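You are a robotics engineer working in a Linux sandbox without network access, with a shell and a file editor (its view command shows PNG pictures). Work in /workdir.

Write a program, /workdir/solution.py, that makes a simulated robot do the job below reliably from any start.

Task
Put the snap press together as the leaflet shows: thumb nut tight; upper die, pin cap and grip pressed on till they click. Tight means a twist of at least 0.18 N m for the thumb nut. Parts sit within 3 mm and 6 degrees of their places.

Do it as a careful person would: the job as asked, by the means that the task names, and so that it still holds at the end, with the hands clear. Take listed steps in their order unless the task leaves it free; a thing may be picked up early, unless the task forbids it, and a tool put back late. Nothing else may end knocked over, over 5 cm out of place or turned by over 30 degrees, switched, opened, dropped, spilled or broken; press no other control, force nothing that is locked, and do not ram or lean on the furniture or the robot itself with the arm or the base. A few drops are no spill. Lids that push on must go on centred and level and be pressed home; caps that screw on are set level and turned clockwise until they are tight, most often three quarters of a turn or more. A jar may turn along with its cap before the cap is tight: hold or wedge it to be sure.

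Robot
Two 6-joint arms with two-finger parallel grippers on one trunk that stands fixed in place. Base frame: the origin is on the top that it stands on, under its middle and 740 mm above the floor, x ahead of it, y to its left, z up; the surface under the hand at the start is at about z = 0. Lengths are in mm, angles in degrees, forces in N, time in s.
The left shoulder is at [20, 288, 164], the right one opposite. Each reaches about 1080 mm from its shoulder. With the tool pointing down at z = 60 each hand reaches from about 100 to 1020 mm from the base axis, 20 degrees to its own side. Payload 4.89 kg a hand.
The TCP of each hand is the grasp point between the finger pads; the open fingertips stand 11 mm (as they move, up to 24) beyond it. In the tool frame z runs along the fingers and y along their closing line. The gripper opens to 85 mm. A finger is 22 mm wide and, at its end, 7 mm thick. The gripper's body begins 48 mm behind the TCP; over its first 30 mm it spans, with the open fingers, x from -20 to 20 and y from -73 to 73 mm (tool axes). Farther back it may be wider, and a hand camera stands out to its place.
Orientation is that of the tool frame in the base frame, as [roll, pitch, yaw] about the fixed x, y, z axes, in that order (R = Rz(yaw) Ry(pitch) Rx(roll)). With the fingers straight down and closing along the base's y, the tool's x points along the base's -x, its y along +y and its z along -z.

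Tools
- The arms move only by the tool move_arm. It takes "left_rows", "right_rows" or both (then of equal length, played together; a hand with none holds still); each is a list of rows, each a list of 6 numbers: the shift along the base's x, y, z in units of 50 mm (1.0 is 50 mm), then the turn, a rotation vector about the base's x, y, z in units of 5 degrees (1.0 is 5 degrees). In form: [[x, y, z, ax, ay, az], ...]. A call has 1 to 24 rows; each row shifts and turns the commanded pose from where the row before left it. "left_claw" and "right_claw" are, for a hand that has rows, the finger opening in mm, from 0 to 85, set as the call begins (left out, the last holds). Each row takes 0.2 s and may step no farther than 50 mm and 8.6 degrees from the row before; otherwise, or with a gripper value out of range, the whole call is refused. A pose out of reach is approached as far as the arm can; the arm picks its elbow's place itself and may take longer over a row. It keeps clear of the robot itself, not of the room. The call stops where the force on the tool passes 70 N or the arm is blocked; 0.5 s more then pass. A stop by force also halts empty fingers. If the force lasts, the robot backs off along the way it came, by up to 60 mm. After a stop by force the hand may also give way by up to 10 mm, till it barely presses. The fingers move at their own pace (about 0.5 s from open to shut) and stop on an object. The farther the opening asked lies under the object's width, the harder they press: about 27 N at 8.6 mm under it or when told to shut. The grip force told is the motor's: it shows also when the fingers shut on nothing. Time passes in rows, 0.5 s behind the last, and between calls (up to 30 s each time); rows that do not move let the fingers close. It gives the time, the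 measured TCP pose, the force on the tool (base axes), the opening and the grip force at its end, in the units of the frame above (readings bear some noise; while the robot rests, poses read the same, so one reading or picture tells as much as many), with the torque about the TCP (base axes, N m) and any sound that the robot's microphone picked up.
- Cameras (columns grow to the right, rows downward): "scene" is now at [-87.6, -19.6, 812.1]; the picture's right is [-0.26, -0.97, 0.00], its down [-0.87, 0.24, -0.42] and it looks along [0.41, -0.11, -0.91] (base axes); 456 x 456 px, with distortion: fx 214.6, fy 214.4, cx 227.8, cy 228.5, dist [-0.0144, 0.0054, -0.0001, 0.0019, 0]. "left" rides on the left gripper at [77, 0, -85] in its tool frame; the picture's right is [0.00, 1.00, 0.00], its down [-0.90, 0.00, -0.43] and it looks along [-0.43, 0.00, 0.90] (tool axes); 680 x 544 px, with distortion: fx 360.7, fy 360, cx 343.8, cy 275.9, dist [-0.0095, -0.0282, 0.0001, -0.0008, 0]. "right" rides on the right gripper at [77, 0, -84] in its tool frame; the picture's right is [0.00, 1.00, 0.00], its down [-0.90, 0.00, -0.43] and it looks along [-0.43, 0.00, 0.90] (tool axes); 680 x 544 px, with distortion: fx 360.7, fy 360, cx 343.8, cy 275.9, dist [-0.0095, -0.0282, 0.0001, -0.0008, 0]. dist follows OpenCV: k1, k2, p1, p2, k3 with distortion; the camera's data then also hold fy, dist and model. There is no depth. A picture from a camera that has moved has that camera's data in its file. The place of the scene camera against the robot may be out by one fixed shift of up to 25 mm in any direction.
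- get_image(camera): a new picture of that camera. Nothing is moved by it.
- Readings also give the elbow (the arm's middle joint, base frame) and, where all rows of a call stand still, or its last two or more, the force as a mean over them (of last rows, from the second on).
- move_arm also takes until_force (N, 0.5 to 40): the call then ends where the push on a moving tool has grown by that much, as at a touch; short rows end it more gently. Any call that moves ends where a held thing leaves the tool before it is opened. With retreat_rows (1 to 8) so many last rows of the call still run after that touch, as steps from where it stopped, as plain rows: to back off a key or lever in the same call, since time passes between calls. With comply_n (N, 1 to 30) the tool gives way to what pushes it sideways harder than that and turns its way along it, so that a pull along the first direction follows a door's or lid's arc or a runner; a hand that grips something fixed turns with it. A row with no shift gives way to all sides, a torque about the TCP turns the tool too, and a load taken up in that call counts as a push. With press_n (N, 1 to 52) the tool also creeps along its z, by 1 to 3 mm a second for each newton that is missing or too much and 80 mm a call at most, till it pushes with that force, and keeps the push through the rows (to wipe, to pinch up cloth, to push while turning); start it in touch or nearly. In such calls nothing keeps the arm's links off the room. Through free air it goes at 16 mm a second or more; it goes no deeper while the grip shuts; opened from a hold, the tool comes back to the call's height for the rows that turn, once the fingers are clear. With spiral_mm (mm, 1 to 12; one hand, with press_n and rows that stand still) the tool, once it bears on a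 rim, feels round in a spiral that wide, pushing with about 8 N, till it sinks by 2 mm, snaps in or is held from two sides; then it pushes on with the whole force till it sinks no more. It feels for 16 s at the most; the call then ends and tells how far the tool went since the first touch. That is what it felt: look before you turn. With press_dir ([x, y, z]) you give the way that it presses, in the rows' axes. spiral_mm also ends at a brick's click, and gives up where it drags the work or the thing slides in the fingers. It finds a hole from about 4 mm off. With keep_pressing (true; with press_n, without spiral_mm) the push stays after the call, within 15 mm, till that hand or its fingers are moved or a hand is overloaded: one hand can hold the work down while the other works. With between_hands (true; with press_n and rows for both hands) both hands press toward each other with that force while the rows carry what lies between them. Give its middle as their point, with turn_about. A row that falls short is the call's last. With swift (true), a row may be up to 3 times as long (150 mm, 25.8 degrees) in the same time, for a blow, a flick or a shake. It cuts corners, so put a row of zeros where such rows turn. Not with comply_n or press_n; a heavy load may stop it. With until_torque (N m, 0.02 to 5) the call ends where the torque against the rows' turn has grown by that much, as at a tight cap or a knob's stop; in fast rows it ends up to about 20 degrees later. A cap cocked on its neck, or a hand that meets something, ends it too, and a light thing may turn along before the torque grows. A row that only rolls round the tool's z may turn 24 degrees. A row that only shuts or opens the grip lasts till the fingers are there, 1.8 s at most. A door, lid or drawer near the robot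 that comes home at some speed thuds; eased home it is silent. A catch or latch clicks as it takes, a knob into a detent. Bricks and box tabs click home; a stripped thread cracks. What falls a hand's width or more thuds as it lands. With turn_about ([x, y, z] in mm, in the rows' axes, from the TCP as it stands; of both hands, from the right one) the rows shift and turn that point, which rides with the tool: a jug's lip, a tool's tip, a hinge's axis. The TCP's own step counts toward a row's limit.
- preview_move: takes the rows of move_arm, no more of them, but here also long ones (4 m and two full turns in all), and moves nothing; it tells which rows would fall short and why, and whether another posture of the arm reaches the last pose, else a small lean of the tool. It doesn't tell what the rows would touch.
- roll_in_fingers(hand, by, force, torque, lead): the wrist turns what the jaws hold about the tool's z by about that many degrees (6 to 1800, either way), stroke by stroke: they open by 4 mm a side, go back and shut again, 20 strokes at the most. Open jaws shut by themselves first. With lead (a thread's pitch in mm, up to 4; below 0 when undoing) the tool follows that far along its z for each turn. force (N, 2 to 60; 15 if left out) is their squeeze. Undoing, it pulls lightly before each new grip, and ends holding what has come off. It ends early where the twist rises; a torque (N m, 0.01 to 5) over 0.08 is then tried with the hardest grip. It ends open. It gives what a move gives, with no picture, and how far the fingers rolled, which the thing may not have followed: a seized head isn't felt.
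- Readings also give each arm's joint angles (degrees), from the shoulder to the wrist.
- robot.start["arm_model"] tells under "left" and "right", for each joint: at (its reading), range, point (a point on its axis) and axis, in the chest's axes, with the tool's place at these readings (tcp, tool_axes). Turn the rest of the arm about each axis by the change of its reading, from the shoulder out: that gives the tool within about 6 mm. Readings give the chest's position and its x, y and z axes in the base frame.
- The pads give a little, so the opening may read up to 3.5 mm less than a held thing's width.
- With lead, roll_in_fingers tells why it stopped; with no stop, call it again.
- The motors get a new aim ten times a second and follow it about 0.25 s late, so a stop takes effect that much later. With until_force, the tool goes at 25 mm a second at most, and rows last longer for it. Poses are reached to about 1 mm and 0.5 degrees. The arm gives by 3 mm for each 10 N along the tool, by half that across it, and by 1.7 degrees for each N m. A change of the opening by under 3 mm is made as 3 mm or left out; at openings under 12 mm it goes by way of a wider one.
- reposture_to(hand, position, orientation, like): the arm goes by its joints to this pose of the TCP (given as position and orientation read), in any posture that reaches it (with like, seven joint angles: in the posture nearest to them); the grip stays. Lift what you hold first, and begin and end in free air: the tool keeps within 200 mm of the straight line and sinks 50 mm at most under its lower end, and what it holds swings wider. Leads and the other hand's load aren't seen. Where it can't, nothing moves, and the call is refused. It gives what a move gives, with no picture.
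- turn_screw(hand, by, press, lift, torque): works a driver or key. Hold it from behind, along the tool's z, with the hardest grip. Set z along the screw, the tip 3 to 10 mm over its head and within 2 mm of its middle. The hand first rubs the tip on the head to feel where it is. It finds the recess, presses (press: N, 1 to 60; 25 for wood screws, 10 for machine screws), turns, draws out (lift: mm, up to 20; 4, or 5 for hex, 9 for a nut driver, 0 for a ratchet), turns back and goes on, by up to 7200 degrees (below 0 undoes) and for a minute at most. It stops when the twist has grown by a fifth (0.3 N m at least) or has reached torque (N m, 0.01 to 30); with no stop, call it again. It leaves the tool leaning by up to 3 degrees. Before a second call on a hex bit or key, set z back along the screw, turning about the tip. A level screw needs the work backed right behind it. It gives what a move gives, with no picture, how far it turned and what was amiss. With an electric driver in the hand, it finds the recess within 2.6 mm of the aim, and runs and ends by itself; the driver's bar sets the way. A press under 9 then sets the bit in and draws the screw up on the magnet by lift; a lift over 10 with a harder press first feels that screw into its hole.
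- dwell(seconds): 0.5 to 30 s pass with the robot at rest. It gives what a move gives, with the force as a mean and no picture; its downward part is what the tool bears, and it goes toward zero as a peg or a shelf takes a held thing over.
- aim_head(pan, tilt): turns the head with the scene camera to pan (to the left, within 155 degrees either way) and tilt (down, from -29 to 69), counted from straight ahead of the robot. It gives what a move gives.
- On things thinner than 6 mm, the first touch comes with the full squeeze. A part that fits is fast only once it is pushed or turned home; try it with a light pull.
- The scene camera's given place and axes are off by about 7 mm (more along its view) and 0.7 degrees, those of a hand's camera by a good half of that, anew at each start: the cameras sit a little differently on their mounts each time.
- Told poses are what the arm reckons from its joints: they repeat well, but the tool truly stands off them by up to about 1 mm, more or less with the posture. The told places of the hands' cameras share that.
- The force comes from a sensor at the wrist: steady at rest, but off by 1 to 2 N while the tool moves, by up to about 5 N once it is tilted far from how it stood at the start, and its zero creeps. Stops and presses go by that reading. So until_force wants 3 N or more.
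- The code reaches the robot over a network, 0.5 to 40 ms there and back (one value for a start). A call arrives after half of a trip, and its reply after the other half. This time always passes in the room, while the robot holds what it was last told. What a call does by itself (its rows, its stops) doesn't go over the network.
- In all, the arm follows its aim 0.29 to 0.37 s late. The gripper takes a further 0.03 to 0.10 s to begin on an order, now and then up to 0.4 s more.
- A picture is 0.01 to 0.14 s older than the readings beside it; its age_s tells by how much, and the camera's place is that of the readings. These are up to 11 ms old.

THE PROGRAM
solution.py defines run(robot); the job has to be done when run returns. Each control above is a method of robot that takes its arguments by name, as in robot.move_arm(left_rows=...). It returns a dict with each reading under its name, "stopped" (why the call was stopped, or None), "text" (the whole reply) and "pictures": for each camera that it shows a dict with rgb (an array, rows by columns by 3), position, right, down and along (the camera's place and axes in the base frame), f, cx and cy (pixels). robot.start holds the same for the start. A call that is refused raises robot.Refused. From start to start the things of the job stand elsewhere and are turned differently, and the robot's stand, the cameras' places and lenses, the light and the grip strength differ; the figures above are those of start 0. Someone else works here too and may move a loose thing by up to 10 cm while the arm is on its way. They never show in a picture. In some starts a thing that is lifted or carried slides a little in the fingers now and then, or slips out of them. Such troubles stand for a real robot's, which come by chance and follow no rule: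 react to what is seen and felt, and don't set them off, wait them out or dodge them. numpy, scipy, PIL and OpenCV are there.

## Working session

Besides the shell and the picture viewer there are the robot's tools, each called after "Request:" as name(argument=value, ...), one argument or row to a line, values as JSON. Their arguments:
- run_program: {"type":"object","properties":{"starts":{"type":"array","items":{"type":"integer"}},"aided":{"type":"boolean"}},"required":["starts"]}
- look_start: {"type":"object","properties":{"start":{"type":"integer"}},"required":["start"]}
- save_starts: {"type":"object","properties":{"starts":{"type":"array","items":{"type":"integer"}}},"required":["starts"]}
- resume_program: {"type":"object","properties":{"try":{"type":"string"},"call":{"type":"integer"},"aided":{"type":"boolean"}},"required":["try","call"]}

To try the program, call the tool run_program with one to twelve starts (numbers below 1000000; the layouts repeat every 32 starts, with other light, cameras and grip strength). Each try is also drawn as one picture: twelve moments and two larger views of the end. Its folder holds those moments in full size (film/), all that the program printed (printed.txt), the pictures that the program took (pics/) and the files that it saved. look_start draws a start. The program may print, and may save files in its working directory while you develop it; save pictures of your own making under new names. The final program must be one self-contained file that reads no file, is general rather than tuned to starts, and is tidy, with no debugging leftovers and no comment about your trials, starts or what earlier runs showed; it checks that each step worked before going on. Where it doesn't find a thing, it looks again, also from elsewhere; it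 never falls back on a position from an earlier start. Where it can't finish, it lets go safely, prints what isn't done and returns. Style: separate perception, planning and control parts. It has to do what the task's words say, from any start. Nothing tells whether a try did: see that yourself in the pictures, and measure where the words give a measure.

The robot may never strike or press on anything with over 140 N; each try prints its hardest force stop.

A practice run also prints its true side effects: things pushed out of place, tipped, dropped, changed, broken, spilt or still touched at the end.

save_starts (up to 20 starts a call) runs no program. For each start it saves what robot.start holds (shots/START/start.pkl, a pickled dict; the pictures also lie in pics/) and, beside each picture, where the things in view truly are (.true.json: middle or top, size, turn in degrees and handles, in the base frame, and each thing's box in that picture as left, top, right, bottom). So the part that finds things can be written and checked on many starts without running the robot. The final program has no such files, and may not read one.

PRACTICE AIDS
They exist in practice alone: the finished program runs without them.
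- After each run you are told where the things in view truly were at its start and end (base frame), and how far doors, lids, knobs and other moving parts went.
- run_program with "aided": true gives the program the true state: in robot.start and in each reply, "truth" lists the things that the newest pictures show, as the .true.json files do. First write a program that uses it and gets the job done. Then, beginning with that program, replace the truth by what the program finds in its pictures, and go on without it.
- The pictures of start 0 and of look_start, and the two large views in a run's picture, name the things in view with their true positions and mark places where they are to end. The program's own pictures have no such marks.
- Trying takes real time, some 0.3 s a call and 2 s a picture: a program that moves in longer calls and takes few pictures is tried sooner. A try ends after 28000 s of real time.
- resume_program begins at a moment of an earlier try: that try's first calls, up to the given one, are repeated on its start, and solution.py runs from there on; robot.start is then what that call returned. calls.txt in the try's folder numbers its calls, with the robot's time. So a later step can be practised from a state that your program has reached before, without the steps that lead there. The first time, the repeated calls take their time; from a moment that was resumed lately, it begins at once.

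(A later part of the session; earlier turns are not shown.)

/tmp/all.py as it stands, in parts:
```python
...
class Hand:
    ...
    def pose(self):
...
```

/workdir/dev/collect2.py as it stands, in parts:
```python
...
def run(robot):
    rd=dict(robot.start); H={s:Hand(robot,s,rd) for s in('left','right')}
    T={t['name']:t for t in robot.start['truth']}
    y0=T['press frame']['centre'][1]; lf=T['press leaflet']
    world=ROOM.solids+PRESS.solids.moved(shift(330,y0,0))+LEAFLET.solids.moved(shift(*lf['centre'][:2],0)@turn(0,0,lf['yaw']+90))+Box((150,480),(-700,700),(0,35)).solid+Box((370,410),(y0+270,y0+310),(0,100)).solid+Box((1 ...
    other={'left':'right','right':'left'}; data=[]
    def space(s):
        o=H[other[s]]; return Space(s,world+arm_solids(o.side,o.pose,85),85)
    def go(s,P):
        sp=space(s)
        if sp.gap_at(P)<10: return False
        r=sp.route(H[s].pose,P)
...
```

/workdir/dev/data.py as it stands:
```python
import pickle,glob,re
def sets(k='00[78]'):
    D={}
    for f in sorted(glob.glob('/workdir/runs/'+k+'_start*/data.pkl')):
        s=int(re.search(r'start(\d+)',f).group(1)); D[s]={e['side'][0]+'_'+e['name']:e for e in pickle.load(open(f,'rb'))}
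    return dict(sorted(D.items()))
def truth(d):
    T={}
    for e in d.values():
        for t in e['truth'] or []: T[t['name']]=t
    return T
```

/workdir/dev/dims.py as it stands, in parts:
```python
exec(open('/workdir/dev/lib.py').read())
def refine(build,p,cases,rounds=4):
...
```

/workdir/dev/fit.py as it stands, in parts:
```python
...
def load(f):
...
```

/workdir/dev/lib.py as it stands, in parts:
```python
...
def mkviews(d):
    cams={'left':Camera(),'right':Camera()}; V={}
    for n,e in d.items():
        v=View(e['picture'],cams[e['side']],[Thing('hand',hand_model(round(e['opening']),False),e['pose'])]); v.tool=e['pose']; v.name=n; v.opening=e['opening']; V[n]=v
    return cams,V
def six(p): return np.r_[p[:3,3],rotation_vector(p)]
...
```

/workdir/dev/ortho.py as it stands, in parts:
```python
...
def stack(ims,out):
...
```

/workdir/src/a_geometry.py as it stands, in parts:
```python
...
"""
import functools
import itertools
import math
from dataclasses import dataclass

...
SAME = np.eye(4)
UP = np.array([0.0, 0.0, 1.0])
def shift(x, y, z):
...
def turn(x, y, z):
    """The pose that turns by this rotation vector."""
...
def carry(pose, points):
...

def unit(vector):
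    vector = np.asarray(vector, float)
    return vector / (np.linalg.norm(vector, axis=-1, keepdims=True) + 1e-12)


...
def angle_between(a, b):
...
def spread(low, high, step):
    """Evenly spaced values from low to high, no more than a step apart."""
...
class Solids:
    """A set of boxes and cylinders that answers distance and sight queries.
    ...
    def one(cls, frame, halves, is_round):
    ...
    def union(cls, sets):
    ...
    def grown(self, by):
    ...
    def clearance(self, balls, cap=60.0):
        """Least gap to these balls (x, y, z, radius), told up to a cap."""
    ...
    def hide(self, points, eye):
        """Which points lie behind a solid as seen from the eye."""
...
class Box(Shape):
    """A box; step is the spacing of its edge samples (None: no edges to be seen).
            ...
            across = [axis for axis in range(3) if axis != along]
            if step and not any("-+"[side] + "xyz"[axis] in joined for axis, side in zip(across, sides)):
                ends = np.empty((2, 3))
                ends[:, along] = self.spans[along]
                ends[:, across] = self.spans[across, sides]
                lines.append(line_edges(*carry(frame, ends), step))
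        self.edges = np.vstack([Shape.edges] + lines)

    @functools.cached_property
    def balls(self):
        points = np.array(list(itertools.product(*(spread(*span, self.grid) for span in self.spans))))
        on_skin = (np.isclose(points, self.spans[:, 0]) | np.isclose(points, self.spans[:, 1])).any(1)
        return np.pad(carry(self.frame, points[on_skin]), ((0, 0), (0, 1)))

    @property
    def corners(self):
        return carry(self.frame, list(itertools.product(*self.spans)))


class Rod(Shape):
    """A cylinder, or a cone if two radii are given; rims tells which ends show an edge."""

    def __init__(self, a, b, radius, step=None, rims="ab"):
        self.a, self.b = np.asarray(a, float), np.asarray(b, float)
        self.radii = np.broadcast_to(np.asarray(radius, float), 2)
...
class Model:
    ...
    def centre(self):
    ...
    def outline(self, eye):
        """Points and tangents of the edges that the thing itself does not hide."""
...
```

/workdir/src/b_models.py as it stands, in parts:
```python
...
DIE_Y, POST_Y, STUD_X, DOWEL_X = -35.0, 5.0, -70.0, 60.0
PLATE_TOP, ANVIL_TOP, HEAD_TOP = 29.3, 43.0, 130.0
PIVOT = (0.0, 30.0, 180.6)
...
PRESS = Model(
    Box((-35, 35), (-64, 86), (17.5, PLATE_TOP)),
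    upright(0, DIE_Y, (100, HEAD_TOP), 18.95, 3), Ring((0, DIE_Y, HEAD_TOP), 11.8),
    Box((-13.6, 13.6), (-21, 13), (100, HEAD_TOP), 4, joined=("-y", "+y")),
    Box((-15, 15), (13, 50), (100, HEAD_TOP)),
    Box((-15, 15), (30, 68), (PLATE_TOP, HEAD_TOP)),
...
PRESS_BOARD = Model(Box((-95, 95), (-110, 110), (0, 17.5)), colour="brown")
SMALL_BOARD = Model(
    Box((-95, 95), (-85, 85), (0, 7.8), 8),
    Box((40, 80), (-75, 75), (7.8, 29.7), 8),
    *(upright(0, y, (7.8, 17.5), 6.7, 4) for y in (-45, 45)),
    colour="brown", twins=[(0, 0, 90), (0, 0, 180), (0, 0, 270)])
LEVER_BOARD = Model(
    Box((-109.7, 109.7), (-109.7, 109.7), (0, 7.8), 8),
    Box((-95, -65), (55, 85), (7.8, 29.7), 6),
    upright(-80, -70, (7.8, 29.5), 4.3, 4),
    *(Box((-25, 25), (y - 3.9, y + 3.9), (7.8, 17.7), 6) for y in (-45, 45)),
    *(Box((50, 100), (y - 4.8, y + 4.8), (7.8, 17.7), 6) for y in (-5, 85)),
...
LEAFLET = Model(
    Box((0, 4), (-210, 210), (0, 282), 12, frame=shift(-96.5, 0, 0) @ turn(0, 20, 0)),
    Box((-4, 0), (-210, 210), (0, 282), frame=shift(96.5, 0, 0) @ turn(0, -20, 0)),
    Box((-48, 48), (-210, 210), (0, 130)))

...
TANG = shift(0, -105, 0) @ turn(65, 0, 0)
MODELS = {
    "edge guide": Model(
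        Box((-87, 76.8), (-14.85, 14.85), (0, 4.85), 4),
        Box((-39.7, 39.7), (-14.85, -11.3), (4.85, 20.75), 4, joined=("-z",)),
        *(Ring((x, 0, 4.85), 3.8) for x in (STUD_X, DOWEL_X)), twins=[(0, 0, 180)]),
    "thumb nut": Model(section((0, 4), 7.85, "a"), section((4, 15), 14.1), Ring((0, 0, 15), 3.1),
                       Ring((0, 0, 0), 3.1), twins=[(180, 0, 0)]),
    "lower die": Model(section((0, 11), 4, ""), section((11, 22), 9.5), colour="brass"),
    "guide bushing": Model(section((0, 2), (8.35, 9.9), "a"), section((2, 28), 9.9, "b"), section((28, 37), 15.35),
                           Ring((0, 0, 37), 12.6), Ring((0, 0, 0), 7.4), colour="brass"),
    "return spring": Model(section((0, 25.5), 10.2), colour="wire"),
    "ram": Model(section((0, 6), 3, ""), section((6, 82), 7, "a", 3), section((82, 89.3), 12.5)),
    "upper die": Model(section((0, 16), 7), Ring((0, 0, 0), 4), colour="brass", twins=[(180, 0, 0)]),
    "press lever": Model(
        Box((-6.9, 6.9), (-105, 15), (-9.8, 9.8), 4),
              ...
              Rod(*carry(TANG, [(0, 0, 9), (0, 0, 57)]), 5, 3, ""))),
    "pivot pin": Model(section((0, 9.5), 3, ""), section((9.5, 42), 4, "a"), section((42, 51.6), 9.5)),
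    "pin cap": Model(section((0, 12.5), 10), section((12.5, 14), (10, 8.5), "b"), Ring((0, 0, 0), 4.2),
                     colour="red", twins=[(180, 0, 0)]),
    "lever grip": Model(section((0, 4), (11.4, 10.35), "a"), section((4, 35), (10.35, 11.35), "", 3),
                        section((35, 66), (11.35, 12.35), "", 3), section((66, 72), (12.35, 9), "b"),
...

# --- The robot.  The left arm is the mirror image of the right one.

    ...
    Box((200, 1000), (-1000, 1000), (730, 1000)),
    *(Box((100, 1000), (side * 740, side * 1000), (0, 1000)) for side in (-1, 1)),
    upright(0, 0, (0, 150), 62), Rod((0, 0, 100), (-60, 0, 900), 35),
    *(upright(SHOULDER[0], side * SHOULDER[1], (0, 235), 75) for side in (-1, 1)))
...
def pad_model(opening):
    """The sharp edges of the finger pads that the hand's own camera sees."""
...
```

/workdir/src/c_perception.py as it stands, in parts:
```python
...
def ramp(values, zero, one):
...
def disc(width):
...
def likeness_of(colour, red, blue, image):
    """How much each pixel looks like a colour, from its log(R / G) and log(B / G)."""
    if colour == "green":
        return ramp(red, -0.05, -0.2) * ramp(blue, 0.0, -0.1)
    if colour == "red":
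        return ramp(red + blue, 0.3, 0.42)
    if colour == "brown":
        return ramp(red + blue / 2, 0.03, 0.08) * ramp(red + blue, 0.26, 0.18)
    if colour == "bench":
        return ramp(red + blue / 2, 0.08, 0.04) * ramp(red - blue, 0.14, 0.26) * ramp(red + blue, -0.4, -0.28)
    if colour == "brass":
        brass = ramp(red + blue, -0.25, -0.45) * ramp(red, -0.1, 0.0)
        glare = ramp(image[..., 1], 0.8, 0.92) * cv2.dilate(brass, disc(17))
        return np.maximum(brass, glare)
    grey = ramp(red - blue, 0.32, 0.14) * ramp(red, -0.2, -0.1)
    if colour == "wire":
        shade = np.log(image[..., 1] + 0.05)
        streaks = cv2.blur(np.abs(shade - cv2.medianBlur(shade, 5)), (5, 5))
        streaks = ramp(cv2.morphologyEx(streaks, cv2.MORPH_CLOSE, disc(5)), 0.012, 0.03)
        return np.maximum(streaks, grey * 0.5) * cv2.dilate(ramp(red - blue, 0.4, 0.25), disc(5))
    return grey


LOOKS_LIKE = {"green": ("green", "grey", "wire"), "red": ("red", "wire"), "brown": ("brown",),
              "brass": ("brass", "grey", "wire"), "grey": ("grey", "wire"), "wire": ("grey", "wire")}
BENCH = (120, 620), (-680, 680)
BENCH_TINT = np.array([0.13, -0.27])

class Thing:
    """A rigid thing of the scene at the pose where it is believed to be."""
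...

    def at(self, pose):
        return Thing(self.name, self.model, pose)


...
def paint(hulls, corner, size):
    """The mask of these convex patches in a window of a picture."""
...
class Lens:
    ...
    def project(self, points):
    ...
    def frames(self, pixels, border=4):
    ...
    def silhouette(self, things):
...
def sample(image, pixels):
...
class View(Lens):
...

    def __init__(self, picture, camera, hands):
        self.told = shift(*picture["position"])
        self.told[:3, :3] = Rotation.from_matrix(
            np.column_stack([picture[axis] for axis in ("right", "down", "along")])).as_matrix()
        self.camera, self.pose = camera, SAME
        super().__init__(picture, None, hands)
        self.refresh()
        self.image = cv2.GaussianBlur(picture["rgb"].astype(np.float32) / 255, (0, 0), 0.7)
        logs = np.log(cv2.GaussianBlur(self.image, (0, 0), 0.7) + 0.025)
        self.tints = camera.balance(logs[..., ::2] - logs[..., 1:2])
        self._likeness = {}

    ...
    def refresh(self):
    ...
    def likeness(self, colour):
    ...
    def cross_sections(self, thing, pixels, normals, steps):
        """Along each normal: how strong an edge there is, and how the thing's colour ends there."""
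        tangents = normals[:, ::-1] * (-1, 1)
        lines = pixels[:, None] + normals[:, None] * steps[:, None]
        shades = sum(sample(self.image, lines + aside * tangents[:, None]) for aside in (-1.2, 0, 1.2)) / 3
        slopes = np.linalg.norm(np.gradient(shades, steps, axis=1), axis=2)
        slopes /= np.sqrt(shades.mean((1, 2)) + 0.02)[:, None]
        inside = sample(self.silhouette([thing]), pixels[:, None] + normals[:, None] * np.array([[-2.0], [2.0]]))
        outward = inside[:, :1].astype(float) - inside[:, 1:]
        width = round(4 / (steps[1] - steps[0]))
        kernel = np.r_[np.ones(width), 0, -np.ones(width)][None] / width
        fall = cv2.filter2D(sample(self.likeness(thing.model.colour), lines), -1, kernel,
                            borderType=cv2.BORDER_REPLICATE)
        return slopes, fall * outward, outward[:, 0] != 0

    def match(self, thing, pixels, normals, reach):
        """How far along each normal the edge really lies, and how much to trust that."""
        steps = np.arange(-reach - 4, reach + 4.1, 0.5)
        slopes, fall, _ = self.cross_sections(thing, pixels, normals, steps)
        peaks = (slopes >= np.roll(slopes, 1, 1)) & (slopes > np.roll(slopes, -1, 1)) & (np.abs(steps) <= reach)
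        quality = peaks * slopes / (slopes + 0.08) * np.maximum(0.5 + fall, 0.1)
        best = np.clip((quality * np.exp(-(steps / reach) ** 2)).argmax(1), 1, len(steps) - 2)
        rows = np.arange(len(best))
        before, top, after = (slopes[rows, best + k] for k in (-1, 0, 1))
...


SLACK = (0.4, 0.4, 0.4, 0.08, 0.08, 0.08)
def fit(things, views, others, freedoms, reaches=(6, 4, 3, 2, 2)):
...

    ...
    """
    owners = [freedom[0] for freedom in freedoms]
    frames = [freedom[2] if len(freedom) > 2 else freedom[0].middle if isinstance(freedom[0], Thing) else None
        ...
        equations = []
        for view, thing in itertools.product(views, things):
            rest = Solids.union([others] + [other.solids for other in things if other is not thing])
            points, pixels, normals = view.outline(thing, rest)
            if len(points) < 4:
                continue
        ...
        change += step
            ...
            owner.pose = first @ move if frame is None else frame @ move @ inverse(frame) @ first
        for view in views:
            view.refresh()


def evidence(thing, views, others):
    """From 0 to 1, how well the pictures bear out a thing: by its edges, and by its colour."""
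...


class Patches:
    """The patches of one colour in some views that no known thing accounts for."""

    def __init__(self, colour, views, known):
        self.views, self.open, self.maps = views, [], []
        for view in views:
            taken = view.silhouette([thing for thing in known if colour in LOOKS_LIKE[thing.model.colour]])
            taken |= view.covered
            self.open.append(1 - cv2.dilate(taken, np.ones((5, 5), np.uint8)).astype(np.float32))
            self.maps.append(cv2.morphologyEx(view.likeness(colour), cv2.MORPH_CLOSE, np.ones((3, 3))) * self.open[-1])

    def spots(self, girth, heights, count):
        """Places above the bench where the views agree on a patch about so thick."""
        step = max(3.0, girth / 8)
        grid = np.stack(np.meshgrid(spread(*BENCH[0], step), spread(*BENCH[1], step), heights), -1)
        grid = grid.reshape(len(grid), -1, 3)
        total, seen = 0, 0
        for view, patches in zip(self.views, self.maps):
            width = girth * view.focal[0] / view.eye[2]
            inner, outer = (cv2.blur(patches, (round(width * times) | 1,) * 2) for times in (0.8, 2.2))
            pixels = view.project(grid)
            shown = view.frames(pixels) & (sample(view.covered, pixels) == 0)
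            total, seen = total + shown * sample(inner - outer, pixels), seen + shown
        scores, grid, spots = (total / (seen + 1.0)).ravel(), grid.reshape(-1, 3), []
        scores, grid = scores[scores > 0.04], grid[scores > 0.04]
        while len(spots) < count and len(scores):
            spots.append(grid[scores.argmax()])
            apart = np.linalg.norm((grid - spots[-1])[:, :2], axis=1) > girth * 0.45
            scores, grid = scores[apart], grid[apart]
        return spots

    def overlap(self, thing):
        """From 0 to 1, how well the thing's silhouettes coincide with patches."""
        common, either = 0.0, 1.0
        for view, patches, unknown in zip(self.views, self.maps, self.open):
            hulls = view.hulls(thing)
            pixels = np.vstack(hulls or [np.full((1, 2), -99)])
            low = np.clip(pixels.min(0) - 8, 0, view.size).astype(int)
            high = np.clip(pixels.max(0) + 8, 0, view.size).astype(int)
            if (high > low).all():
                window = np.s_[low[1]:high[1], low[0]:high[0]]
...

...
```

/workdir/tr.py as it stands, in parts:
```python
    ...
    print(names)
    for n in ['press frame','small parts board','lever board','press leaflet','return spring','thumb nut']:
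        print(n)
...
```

View /tmp/a.png

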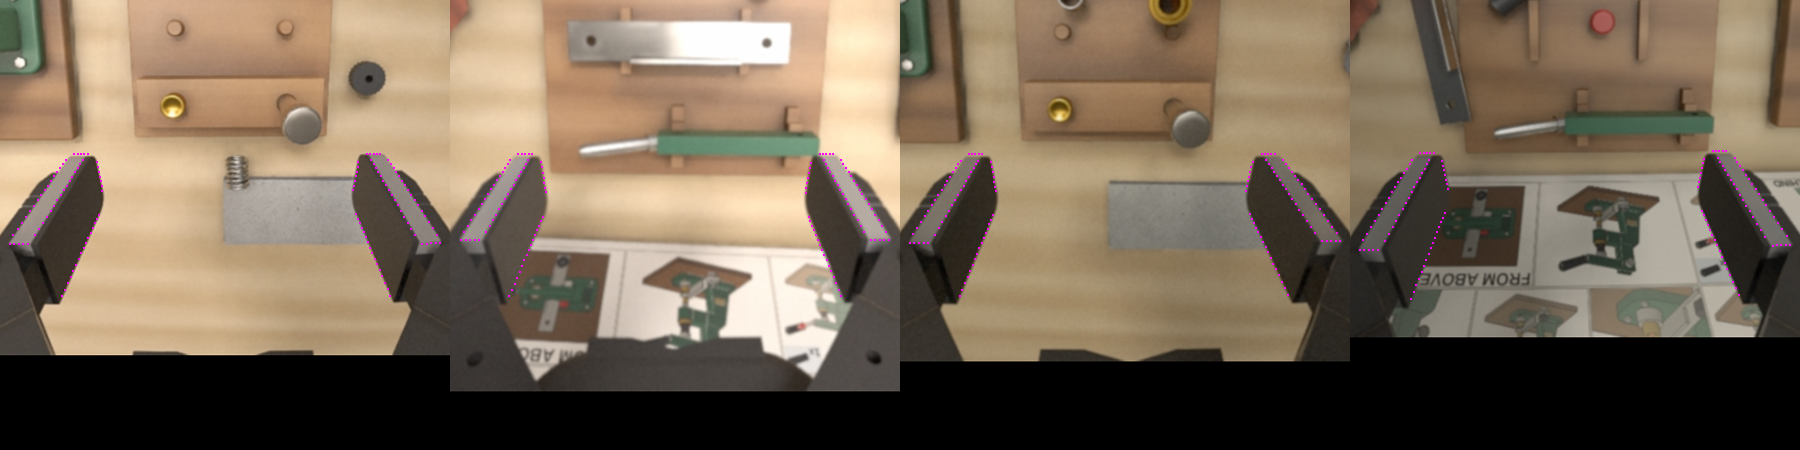

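```bash
cd /workdir && python3 - <<'E'
p='src/a_geometry.py'; s=open(p).read()
s=s.replace('''    @functools.cached_property
    def radius(self):''','''    @functools.cached_property
    def girth(self):
        """The middle one of its three extents."""
        return np.median(np.ptp(np.vstack(self.hulls), axis=0))

    @functools.cached_property
    def is_round(self):
        return not any(isinstance(shape, Box) for shape in self.shapes)

    @functools.cached_property
    def radius(self):''')
s=s.replace('import functools\n','import copy\nimport functools\n')
open(p,'w').write(s)

p='src/b_models.py'; s=open(p).read()
s=s.replace('''    Box((-48, 48), (-210, 210), (0, 130)))''','''    Box((-48, 48), (-210, 210), (0, 130)), colour="paper")''')
s=s.replace('''    *(Box((100, 1000), (side * 740, side * 1000), (0, 1000)) for side in (-1, 1)),
''','')
s=s.replace('''# --- The robot.''','''
@dataclass(frozen=True)
class Part:
    """How a part is handled.

    seat is its pose on the press, and lead how far before that it is still
    clear of what takes it.  The fingers hold it on a stretch (span) of the z
    axis of the handle, closing along the handle's y on that width; slant is
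    the best angle between them and the handle's -z.
    """
    seat: np.ndarray
    lead: float
    span: tuple
    width: float
    slant: float
    handle: np.ndarray = field(default_factory=lambda: SAME)


LEVER_SEAT = shift(*PIVOT)

PARTS = {
    "edge guide": Part(shift(0, POST_Y, PLATE_TOP), 25, (42, 66), 29.7, 60, shift(0, 0, 2.4) @ turn(0, -90, 0)),
    "thumb nut": Part(shift(STUD_X, POST_Y, PLATE_TOP + 4.85), 21, (4, 15), 28, 20),
    "lower die": Part(shift(0, DIE_Y, ANVIL_TOP - 11), 17, (11, 22), 19, 60),
    "guide bushing": Part(shift(0, DIE_Y, HEAD_TOP - 28), 35, (28, 37), 30, 0),
    "return spring": Part(shift(0, DIE_Y, 134), 12, (8, 25.5), 19, 0),
    "ram": Part(shift(0, DIE_Y, 78), 89, (82, 89.3), 25, 0),
    "upper die": Part(shift(0, DIE_Y, 70) @ turn(180, 0, 0), -6, (0, 16), 14, 120),
    "press lever": Part(LEVER_SEAT, 34, (30, 80), 13.8, 90, turn(90, 0, 0) @ turn(0, 0, 90)),
    "pivot pin": Part(LEVER_SEAT @ turn(0, -90, 0) @ shift(0, 0, -26.6), 49, (42, 51.6), 19, 45),
    "pin cap": Part(LEVER_SEAT @ turn(0, 90, 0) @ shift(0, 0, 17), 17, (0, 13), 20, 45),
    "lever grip": Part(LEVER_SEAT @ TANG @ shift(0, 0, 9), 56, (30, 64), 23.5, 90),
}

# --- The robot.''')
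open(p,'w').write(s)
p='src/a_geometry.py'; s=open(p).read()
s=s.replace('from dataclasses import dataclass','from dataclasses import dataclass, field'); open(p,'w').write(s)

p='src/c_perception.py'; s=open(p).read()
s=s.replace('''    grey = ramp(red - blue, 0.32, 0.14) * ramp(red, -0.2, -0.1)
''','''    grey = ramp(red - blue, 0.32, 0.14) * ramp(red, -0.2, -0.1)
    if colour == "paper":
        return cv2.morphologyEx(grey * ramp(red - blue, -0.12, -0.04), cv2.MORPH_CLOSE, np.ones((25, 25)))
''')
a=s.index('LOOKS_LIKE'); b=s.index('BENCH = ')
s=s[:a]+s[b:]
s=s.replace('''            taken = view.silhouette([thing for thing in known if colour in LOOKS_LIKE[thing.model.colour]])
''','''            taken = view.silhouette([thing for thing in known if (thing.model.colour == "brown") == (colour == "brown")])
''')
a=s.index('SLACK = '); b=s.index('    owners = [freedom[0]')
s=s[:a]+'''SLACK = (0.5, 0.5, 0.5, 0.08, 0.08, 0.08)
ON_BENCH = (10, 10, 0, 0, 0, 10)


def solids_of(things):
    return Solids.union([thing.solids for thing in things])


def sightings(thing, views, known):
    """What a fit of a thing rests on: each view, with the solids that may hide the thing in it."""
    others = solids_of(other for other in known if other.name != thing.name)
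    return [(view, thing, others) for view in views]


def fit(seen, freedoms, reaches=(6, 4, 3, 2, 2)):
    """Adjusts poses so that the edges of the things seen fall on the edges in the pictures.

    A freedom is (owner, spreads) or (owner, spreads, frame): the owner's pose may
    shift along and turn about the frame's axes by about so much.  Owners are
    things, cameras or views.
    """
'''+s[b:]
s=s.replace('''        for view, thing in itertools.product(views, things):
            rest = Solids.union([others] + [other.solids for other in things if other is not thing])
            points, pixels, normals = view.outline(thing, rest)
''','''        for view, thing, others in seen:
            points, pixels, normals = view.outline(thing, others)
''')
s=s.replace('''        for view in views:
            view.refresh()


def evidence''','''        for view, _, _ in seen:
            view.refresh()


def evidence''')
s=s.replace('''    def __init__(self, picture, camera, hands):
        self.told''','''    def __init__(self, picture, camera, hands, pads):
        self.pads = pads
        self.told''')
a=s.index('def evidence('); b=s.index('class Patches')
s=s[:a]+'''def sharpness(seen):
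    """From 0 to 1, how well the pictures bear out the edges of the things seen."""
    grades = []
    for view, thing, others in seen:
        _, pixels, normals = view.outline(thing, others)
        if len(pixels) >= 4:
            steps = np.arange(-5, 5.1, 0.5)
            slopes, _ = view.cross_sections(thing, pixels, normals, steps)
            close = slopes[:, np.abs(steps) <= 0.6].max(1)
            beside = np.median(slopes[:, np.abs(steps) > 1.6], axis=1)
            grades += list(np.clip((close - beside) / (close + 0.04), 0, 1))
    return sum(grades) / (len(grades) + 5)


def calibrate(press, views, known):
    """Learns the pose of the press and how the cameras sit, from the press and the finger pads."""
    seen = sightings(press, views, known)
    cameras = list(dict.fromkeys(view.camera for view in views))
    freedoms = [(press, (5, 5, 0, 0, 0, 3))] + [(camera, (3, 3, 7, 0.4, 0.4, 0.4)) for camera in cameras]
    fit(seen, freedoms, (16, 12, 8, 6, 4, 3))
    fingers = [copy.copy(view) for view in views]
    for view in fingers:
        view.hand_solids = Solids()
    fit(seen + [(view, view.pads, Solids()) for view in fingers],
        freedoms + [(view, SLACK) for view in views], (6, 4, 3, 2, 2, 2))
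    return min(sharpness([sighting]) for sighting in seen)


'''+s[b:]
s=s.replace('return slopes, fall * outward, outward[:, 0] != 0','return slopes, fall * outward').replace('slopes, fall, _ = self.cross','slopes, fall = self.cross')
a=s.index('class Patches')
s=s[:a]+'''class Patches:
    """The patches of one colour in a view that no known thing accounts for."""

    def __init__(self, view, colour, known):
        taken = view.silhouette([thing for thing in known if (thing.model.colour == "brown") == (colour == "brown")])
        self.view = view
        self.open = 1 - cv2.dilate(taken | view.covered, disc(5)).astype(np.float32)
        self.map = cv2.morphologyEx(view.likeness(colour), cv2.MORPH_CLOSE, disc(3)) * self.open

    def shows(self, points):
        pixels = self.view.project(points)
        return self.view.frames(pixels) & (sample(self.view.covered, pixels) == 0)

    def blobs(self, points, girth):
        """How much the points lie in the middle of a patch about so thick."""
        widths = girth * self.view.focal[0] / np.linalg.norm(points - self.view.eye, axis=-1)
        sizes = np.round(np.log(widths) / 0.3)
        pixels, shown, scores = self.view.project(points), self.shows(points), np.zeros(widths.shape)
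        for size in np.unique(sizes[shown]):
            inner, outer = (cv2.blur(self.map, (round(math.exp(0.3 * size) * times) | 1,) * 2) for times in (0.8, 2.2))
            scores += (shown & (sizes == size)) * sample(inner - outer, pixels)
        return scores

    def overlap(self, thing):
        """The areas that the thing's silhouette and the patches there have in common, and in all."""
        hulls = self.view.hulls(thing)
        pixels = np.vstack(hulls or [np.full((1, 2), -99)])
        low = np.clip(pixels.min(0) - 8, 0, self.view.size).astype(int)
        high = np.clip(pixels.max(0) + 8, 0, self.view.size).astype(int)
        if (high <= low).any():
            return 0, 0
        window = np.s_[low[1]:high[1], low[0]:high[0]]
        mask = paint(hulls, low, high - low)
        rim = cv2.dilate(mask, np.ones((13, 13), np.uint8)) - mask
        return ((self.map[window] * mask).sum(),
                ((0.2 + 0.8 * self.open[window]) * mask + self.map[window] * rim).sum())


def overlap(thing, patches):
    common, either = np.sum([patch.overlap(thing) for patch in patches], axis=0)
    return common / (either + 1)


def climb(thing, patches, spreads):
    """Shifts and turns a thing, as far as its spreads let it, to where it overlaps best."""
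    best = overlap(thing, patches)
    moves = [move for move, free in zip(np.diag([thing.model.radius / 12 + 1.5] * 3 + [9] * 3), spreads) if free]
    for scale, move, sign in itertools.product((1, 0.4), moves * 2, (1, -1)):
        step = shift(*sign * scale * move[:3]) @ turn(*sign * scale * move[3:])
        for _ in range(8):
            moved = thing.about_centre(step)
            score = overlap(moved, patches)
            if score <= best:
                break
            thing, best = moved, score
    return best, thing


def spots(patches, girth, region, count):
    """Places in a region (three spans) where the views agree on a patch about so thick."""
    step = max(3.0, girth / 8)
    grid = np.stack(np.meshgrid(spread(*region[0], step), spread(*region[1], step), spread(*region[2], 2 * step)), -1)
    grid = grid.reshape(len(grid), -1, 3)
    seen = sum(patch.shows(grid) for patch in patches)
    scores = sum(patch.blobs(grid, girth) for patch in patches) / (seen + 1.0) * (seen >= min(2, len(patches)))
    scores, grid, found = scores[scores > 0.04], grid[scores > 0.04], []
    while len(found) < count and len(scores):
        found.append(grid[scores.argmax()])
        apart = np.linalg.norm((grid - found[-1])[:, :2], axis=1) > girth * 0.45
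        scores, grid = scores[apart], grid[apart]
    return found


def likely_turns(model, upright_only):
    if upright_only:
        return [turn(0, 0, yaw) for yaw in range(0, 360, 15)]
    if model.is_round:
        return [turn(0, 0, yaw) @ turn(0, tilt, 0) for tilt, step in
                ((0, 360), (25, 60), (50, 30), (75, 22), (90, 22), (105, 22), (130, 45), (180, 360))
                for yaw in range(0, 360, step)]
    return [turn(0, 0, yaw) @ turn(*lean) for yaw in range(0, 180, 10)
            for lean in ((0, 0, 0), (30, 0, 0), (-30, 0, 0), (90, 0, 0), (0, 90, 0))]


def by_score(entries, count):
    return sorted(entries, key=lambda entry: -entry[0])[:count]


def search(thing, views, known, region, upright_only=False, tried=()):
    """Looks for a thing in a region; gives (merit, thing) for the best poses, the best first.

    Poses to be tried besides may be given.  A merit runs from 0 to 1.
    """
    model, known = thing.model, [other for other in known if other.name != thing.name]
    spreads = ON_BENCH if upright_only else (10, 10, 10, 20, 20, 0 if model.is_round else 20)
    patches = [Patches(view, model.colour, known) for view in views]
    blockers = solids_of(known).grown(-3)

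    def witnesses(point):
        clear = [patch for patch in patches if patch.shows(point[None, None]).all()
                 and (upright_only or not blockers.hide(point[None] + 5 * UP, patch.view.eye).all())]
        return sorted(clear, key=lambda patch: np.linalg.norm(patch.view.eye - point))[:4] or patches

    rough = []
    for spot in spots(patches, model.girth, region, 8):
        near = witnesses(spot)
        guesses = (thing.at(shift(*spot) @ turned @ shift(*-model.centre))
                   for turned in likely_turns(model, upright_only))
        rough += by_score(((overlap(guess, near), guess, near) for guess in guesses), 6)
    climbed = by_score([(*climb(guess, near, spreads), near) for _, guess, near in by_score(rough, 14)], 8)
    results = []
    for _, guess, near in climbed + [(0, thing.at(pose), witnesses(thing.at(pose).centre)) for pose in tried]:
        for twin in map(guess.about_centre, model.twins):
            seen = sightings(twin, [patch.view for patch in near], known)
            fit(seen, [(twin, spreads)], (8, 5, 4, 3, 2))
            sunk = 0 if upright_only else -(blockers + FLOOR).clearance(twin.balls, 0)
            results.append(((overlap(twin, near) + 2 * sharpness(seen)) / 3 - 0.02 * sunk, twin))
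    return by_score(results, len(results))


def heaps(views, known):
    """Columns around what else lies on the bench: the places where no view shows the bare top."""
    cell = 12.0
    grid = np.stack(np.meshgrid(np.arange(*BENCH[0], cell), np.arange(*BENCH[1], cell), np.arange(6, 90, cell)), -1)
    strange, plain = 0, 0
    for view in views:
        pixels = view.project(grid.reshape(len(grid), -1, 3))
        tall = view.silhouette([thing for thing in known if thing.centre[2] > 80]) | view.covered
        shown = view.frames(pixels) & (sample(cv2.dilate(tall, disc(15)), pixels) == 0)
        usual = np.maximum(view.likeness("bench"), cv2.dilate(view.silhouette(known), disc(7)))
        usual = sample(usual, pixels) > 0.5
        strange, plain = strange + (shown & ~usual), plain + (shown & usual)
    filled = ((strange >= 2) & (plain <= strange / 4)).reshape(grid.shape[:3])
    ground = cv2.morphologyEx(filled[..., 0].astype(np.uint8), cv2.MORPH_OPEN, np.ones((3, 3), np.uint8))
    heights = ground * np.cumprod(filled, axis=2).sum(2) * cell
    return Solids.union([Solids.one(shift(*grid[i, j, 0, :2], 0), (cell / 2, cell / 2, heights[i, j]), False)
                         for i, j in np.argwhere(heights)])
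'''
s=s.replace('''    def at(self, pose):
        return Thing(self.name, self.model, pose)
''','''    @property
    def balls(self):
        return placed(self.pose, self.model.balls)

    def at(self, pose):
        return Thing(self.name, self.model, pose)

    def about_centre(self, move):
        return self.at(self.middle @ move @ shift(*-self.model.centre))
''')
s=s.replace('''BENCH_TINT = ''','''FLOOR = Box((-400, 1000), (-1000, 1000), (-100, -3)).solid
BENCH_TINT = ''')
open(p,'w').write(s)
p='src/a_geometry.py'; s=open(p).read()
s=s.replace('''def unit(vector):''','''def placed(pose, balls):
    return np.hstack([carry(pose, balls[:, :3]), balls[:, 3:]])


def unit(vector):''')
open(p,'w').write(s)
p='dev/lib.py'; s=open(p).read()
s=s.replace("False),e['pose'])])","False),e['pose'])],Thing('pads',pad_model(e['opening']),e['pose']))")
open(p,'w').write(s)
E
cat > /tmp/t8.py <<'E'
exec(open('/workdir/dev/lib.py').read())
D=sets('009'); C=pickle.load(open('dev/calib2.pkl','rb')); ims=[]
for s in map(int,sys.argv[1:]):
    d=D[s]; T=truth(d); cams,V=mkviews(d); P=C[s]['poses']
    press=Thing('press',PRESS,P['press']); known=[press,Thing('pb',PRESS_BOARD,P['press'])]
    m=calibrate(press,[v for n,v in V.items() if n[2:] in('c0','c1','c2')],known)
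    for v in V.values(): v.refresh()
    print(s,'calib',round(m,2),six(press.pose)[[0,1,5]],six(cams['left'].pose),six(cams['right'].pose))
    sb=P['small parts board']; lb=P['lever board']; lf=T['press leaflet']
    known+=[Thing('sb',SMALL_BOARD,sb),Thing('lb',LEVER_BOARD,lb),Thing('lf',LEAFLET,shift(*lf['centre'][:2],0)@turn(0,0,lf['yaw']+90))]
    for n,p in (('lower die',sb@shift(60,-45,19)),('ram',sb@shift(60,45,8)),('upper die',sb@shift(-60,-45,24)@turn(180,0,0)),('pivot pin',lb@shift(-80,70,8.5)),('press lever',lb@shift(75,85,28))): known.append(Thing(n,MODELS[n],p))
    far=[v for n,v in V.items() if n[2:] in('over','b0','c0','c1','c2')]
    for n in ('edge guide','lever grip','pin cap','guide bushing','thumb nut','return spring'):
        t0=time.time(); R=search(Thing(n,MODELS[n],SAME),far,known,(*BENCH,(8,44))); m,t=R[0]; t1=time.time()
        rep=lambda m,t:f'{m:.2f} err {np.linalg.norm(t.centre-T[n]["centre"]):.0f} tilt {angle_between(t.pose[:3,2],UP):.0f}/{T[n]["tilt"]}'
        alt=[r[0] for r in R if np.linalg.norm(r[1].centre-T[n]['centre'])>20]
        line=f'  {n:14s} far {rep(m,t)} alt {max(alt,default=0):.2f} {t1-t0:.0f}s'
        vs=[v for k,v in V.items() if n.split()[-1] in k]
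        if vs:
            c=t.centre; R=search(t,vs,known,((c[0]-15,c[0]+15),(c[1]-15,c[1]+15),(c[2]-9,c[2]+9)),tried=[t.pose]); m,t=R[0]
            alt=[r[0] for r in R if angle_between(r[1].pose[:3,2],t.pose[:3,2])>10 or (not t.model.is_round and angle_between(r[1].pose[:3,0],t.pose[:3,0])>10)]
            line+=f' | near {rep(m,t)} other {max(alt,default=0):.2f} {time.time()-t1:.0f}s'
        print(line,flush=True); known.append(t)
    H=heaps(far,known); im=np.zeros((250,680,3),np.uint8)
    for c,h in zip(H.centres,H.halves): cv2.rectangle(im,(int((c[1]+674)/2),int((c[0]-126)/2)),(int((c[1]+686)/2),int((c[0]-114)/2)),(60+int(2*h[2]),)*3,-1)
    for k in known: cv2.circle(im,(int((k.centre[1]+680)/2),int((k.centre[0]-120)/2)),4,(255,0,0),-1)
    Image.fromarray(im).save(f'/tmp/h{s}.png'); print('  heaps',len(H.rows))
E
export OMP_NUM_THREADS=1 OPENBLAS_NUM_THREADS=1; (python3 /tmp/t8.py 35 38 39 > /tmp/o1 2>&1 & python3 /tmp/t8.py 45 55 > /tmp/o2 2>&1; wait); cat /tmp/o1 /tmp/o2; python3 dev/mont.py /tmp/a.png 2 1 /tmp/h35.png /tmp/h38.png /tmp/h45.png /tmp/h55.png
```

```text
35 calib 0.58 [330.59  30.34   0.16] [ 1.3  -4.52 -1.23 -0.09  0.08  0.06] [ 2.1  -3.29  1.15  0.07  0.84 -0.05]
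  edge guide     far 0.52 err 609 tilt 6/25 alt 0.52 6s | near 0.35 err 609 tilt 1/25 other 0.33 0s
  lever grip     far 0.36 err 656 tilt 45/87 alt 0.36 7s | near 0.40 err 656 tilt 136/87 other 0.35 0s
  pin cap        far 0.68 err 2 tilt 0/0 alt 0.00 6s
  guide bushing  far 0.68 err 2 tilt 1/0 alt 0.53 4s | near 0.71 err 1 tilt 0/0 other 0.48 2s
  thumb nut      far 0.56 err 4 tilt 31/0 alt 0.35 4s | near 0.72 err 1 tilt 1/0 other 0.56 2s
  return spring  far 0.60 err 0 tilt 4/0 alt 0.00 5s | near 0.64 err 1 tilt 0/0 other 0.64 1s
  heaps 468
38 calib 0.63 [329.66 -19.87   0.08] [-0.56 -0.06 -0.72 -0.44  0.09 -0.33] [ 2.27 -0.56  0.3  -0.26 -0.2  -0.15]
  edge guide     far 0.70 err 2 tilt 3/0 alt 0.00 4s | near 0.63 err 2 tilt 0/0 other 0.54 3s
  lever grip     far 0.64 err 2 tilt 99/98 alt 0.26 6s | near 0.57 err 1 tilt 98/98 other 0.47 4s
  pin cap        far 0.62 err 2 tilt 1/0 alt 0.00 5s
  guide bushing  far 0.68 err 1 tilt 2/0 alt 0.00 5s | near 0.71 err 0 tilt 1/0 other 0.50 3s
  thumb nut      far 0.69 err 0 tilt 46/45 alt 0.36 4s | near 0.64 err 1 tilt 45/45 other 0.53 2s
  return spring  far 0.59 err 1 tilt 91/90 alt 0.00 5s | near 0.53 err 1 tilt 90/90 other 0.53 1s
  heaps 438
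39 calib 0.59 [330.38  29.43   0.13] [-2.56  4.58 -4.86  0.43 -0.    0.19] [ 2.66  1.07 -4.45  0.05 -0.18 -0.24]
  edge guide     far 0.71 err 1 tilt 2/0 alt 0.00 5s | near 0.67 err 1 tilt 0/0 other 0.56 3s
  lever grip     far 0.67 err 2 tilt 88/89 alt 0.00 5s | near 0.63 err 1 tilt 89/89 other 0.52 1s
  pin cap        far 0.63 err 1 tilt 16/0 alt 0.00 5s
  guide bushing  far 0.68 err 2 tilt 78/79 alt 0.00 3s | near 0.70 err 3 tilt 78/79 other 0.52 1s
  thumb nut      far 0.61 err 7 tilt 147/0 alt 0.35 3s | near 0.52 err 5 tilt 36/0 other 0.52 1s
  return spring  far 0.62 err 1 tilt 177/0 alt 0.00 3s | near 0.54 err 2 tilt 176/0 other 0.54 1s
  heaps 535
45 calib 0.55 [ 329.98 -119.67    0.08] [ 0.64  1.   -2.39  0.57 -0.23  0.15] [ 3.   -2.96 -2.23  0.12 -0.1   0.18]
  edge guide     far 0.76 err 1 tilt 2/0 alt 0.00 6s | near 0.70 err 1 tilt 0/0 other 0.55 4s
  lever grip     far 0.62 err 2 tilt 88/89 alt 0.38 7s
  pin cap        far 0.66 err 2 tilt 0/0 alt 0.00 6s
  guide bushing  far 0.62 err 1 tilt 3/0 alt 0.00 5s | near 0.65 err 1 tilt 0/0 other 0.00 3s
  thumb nut      far 0.61 err 4 tilt 164/14 alt 0.32 6s | near 0.70 err 1 tilt 15/14 other 0.59 3s
  return spring  far 0.60 err 1 tilt 1/0 alt 0.00 6s | near 0.58 err 1 tilt 1/0 other 0.57 2s
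  heaps 413
55 calib 0.56 [329.51  30.44   0.15] [-3.17 -0.48  3.62 -0.31 -0.5   0.13] [ 1.77  1.19  2.17  0.07  0.11 -0.35]
  edge guide     far 0.69 err 2 tilt 2/0 alt 0.00 5s | near 0.63 err 2 tilt 1/0 other 0.52 3s
  lever grip     far 0.42 err 643 tilt 90/0 alt 0.42 6s | near 0.58 err 645 tilt 113/0 other 0.52 0s
  pin cap        far 0.66 err 1 tilt 7/0 alt 0.00 5s
  guide bushing  far 0.63 err 1 tilt 78/79 alt 0.00 4s | near 0.68 err 1 tilt 78/79 other 0.43 3s
  thumb nut      far 0.54 err 6 tilt 144/0 alt 0.31 6s | near 0.44 err 6 tilt 145/0 other 0.43 3s
  return spring  far 0.50 err 1 tilt 86/90 alt 0.00 3s | near 0.51 err 1 tilt 87/90 other 0.51 1s
  heaps 456
```

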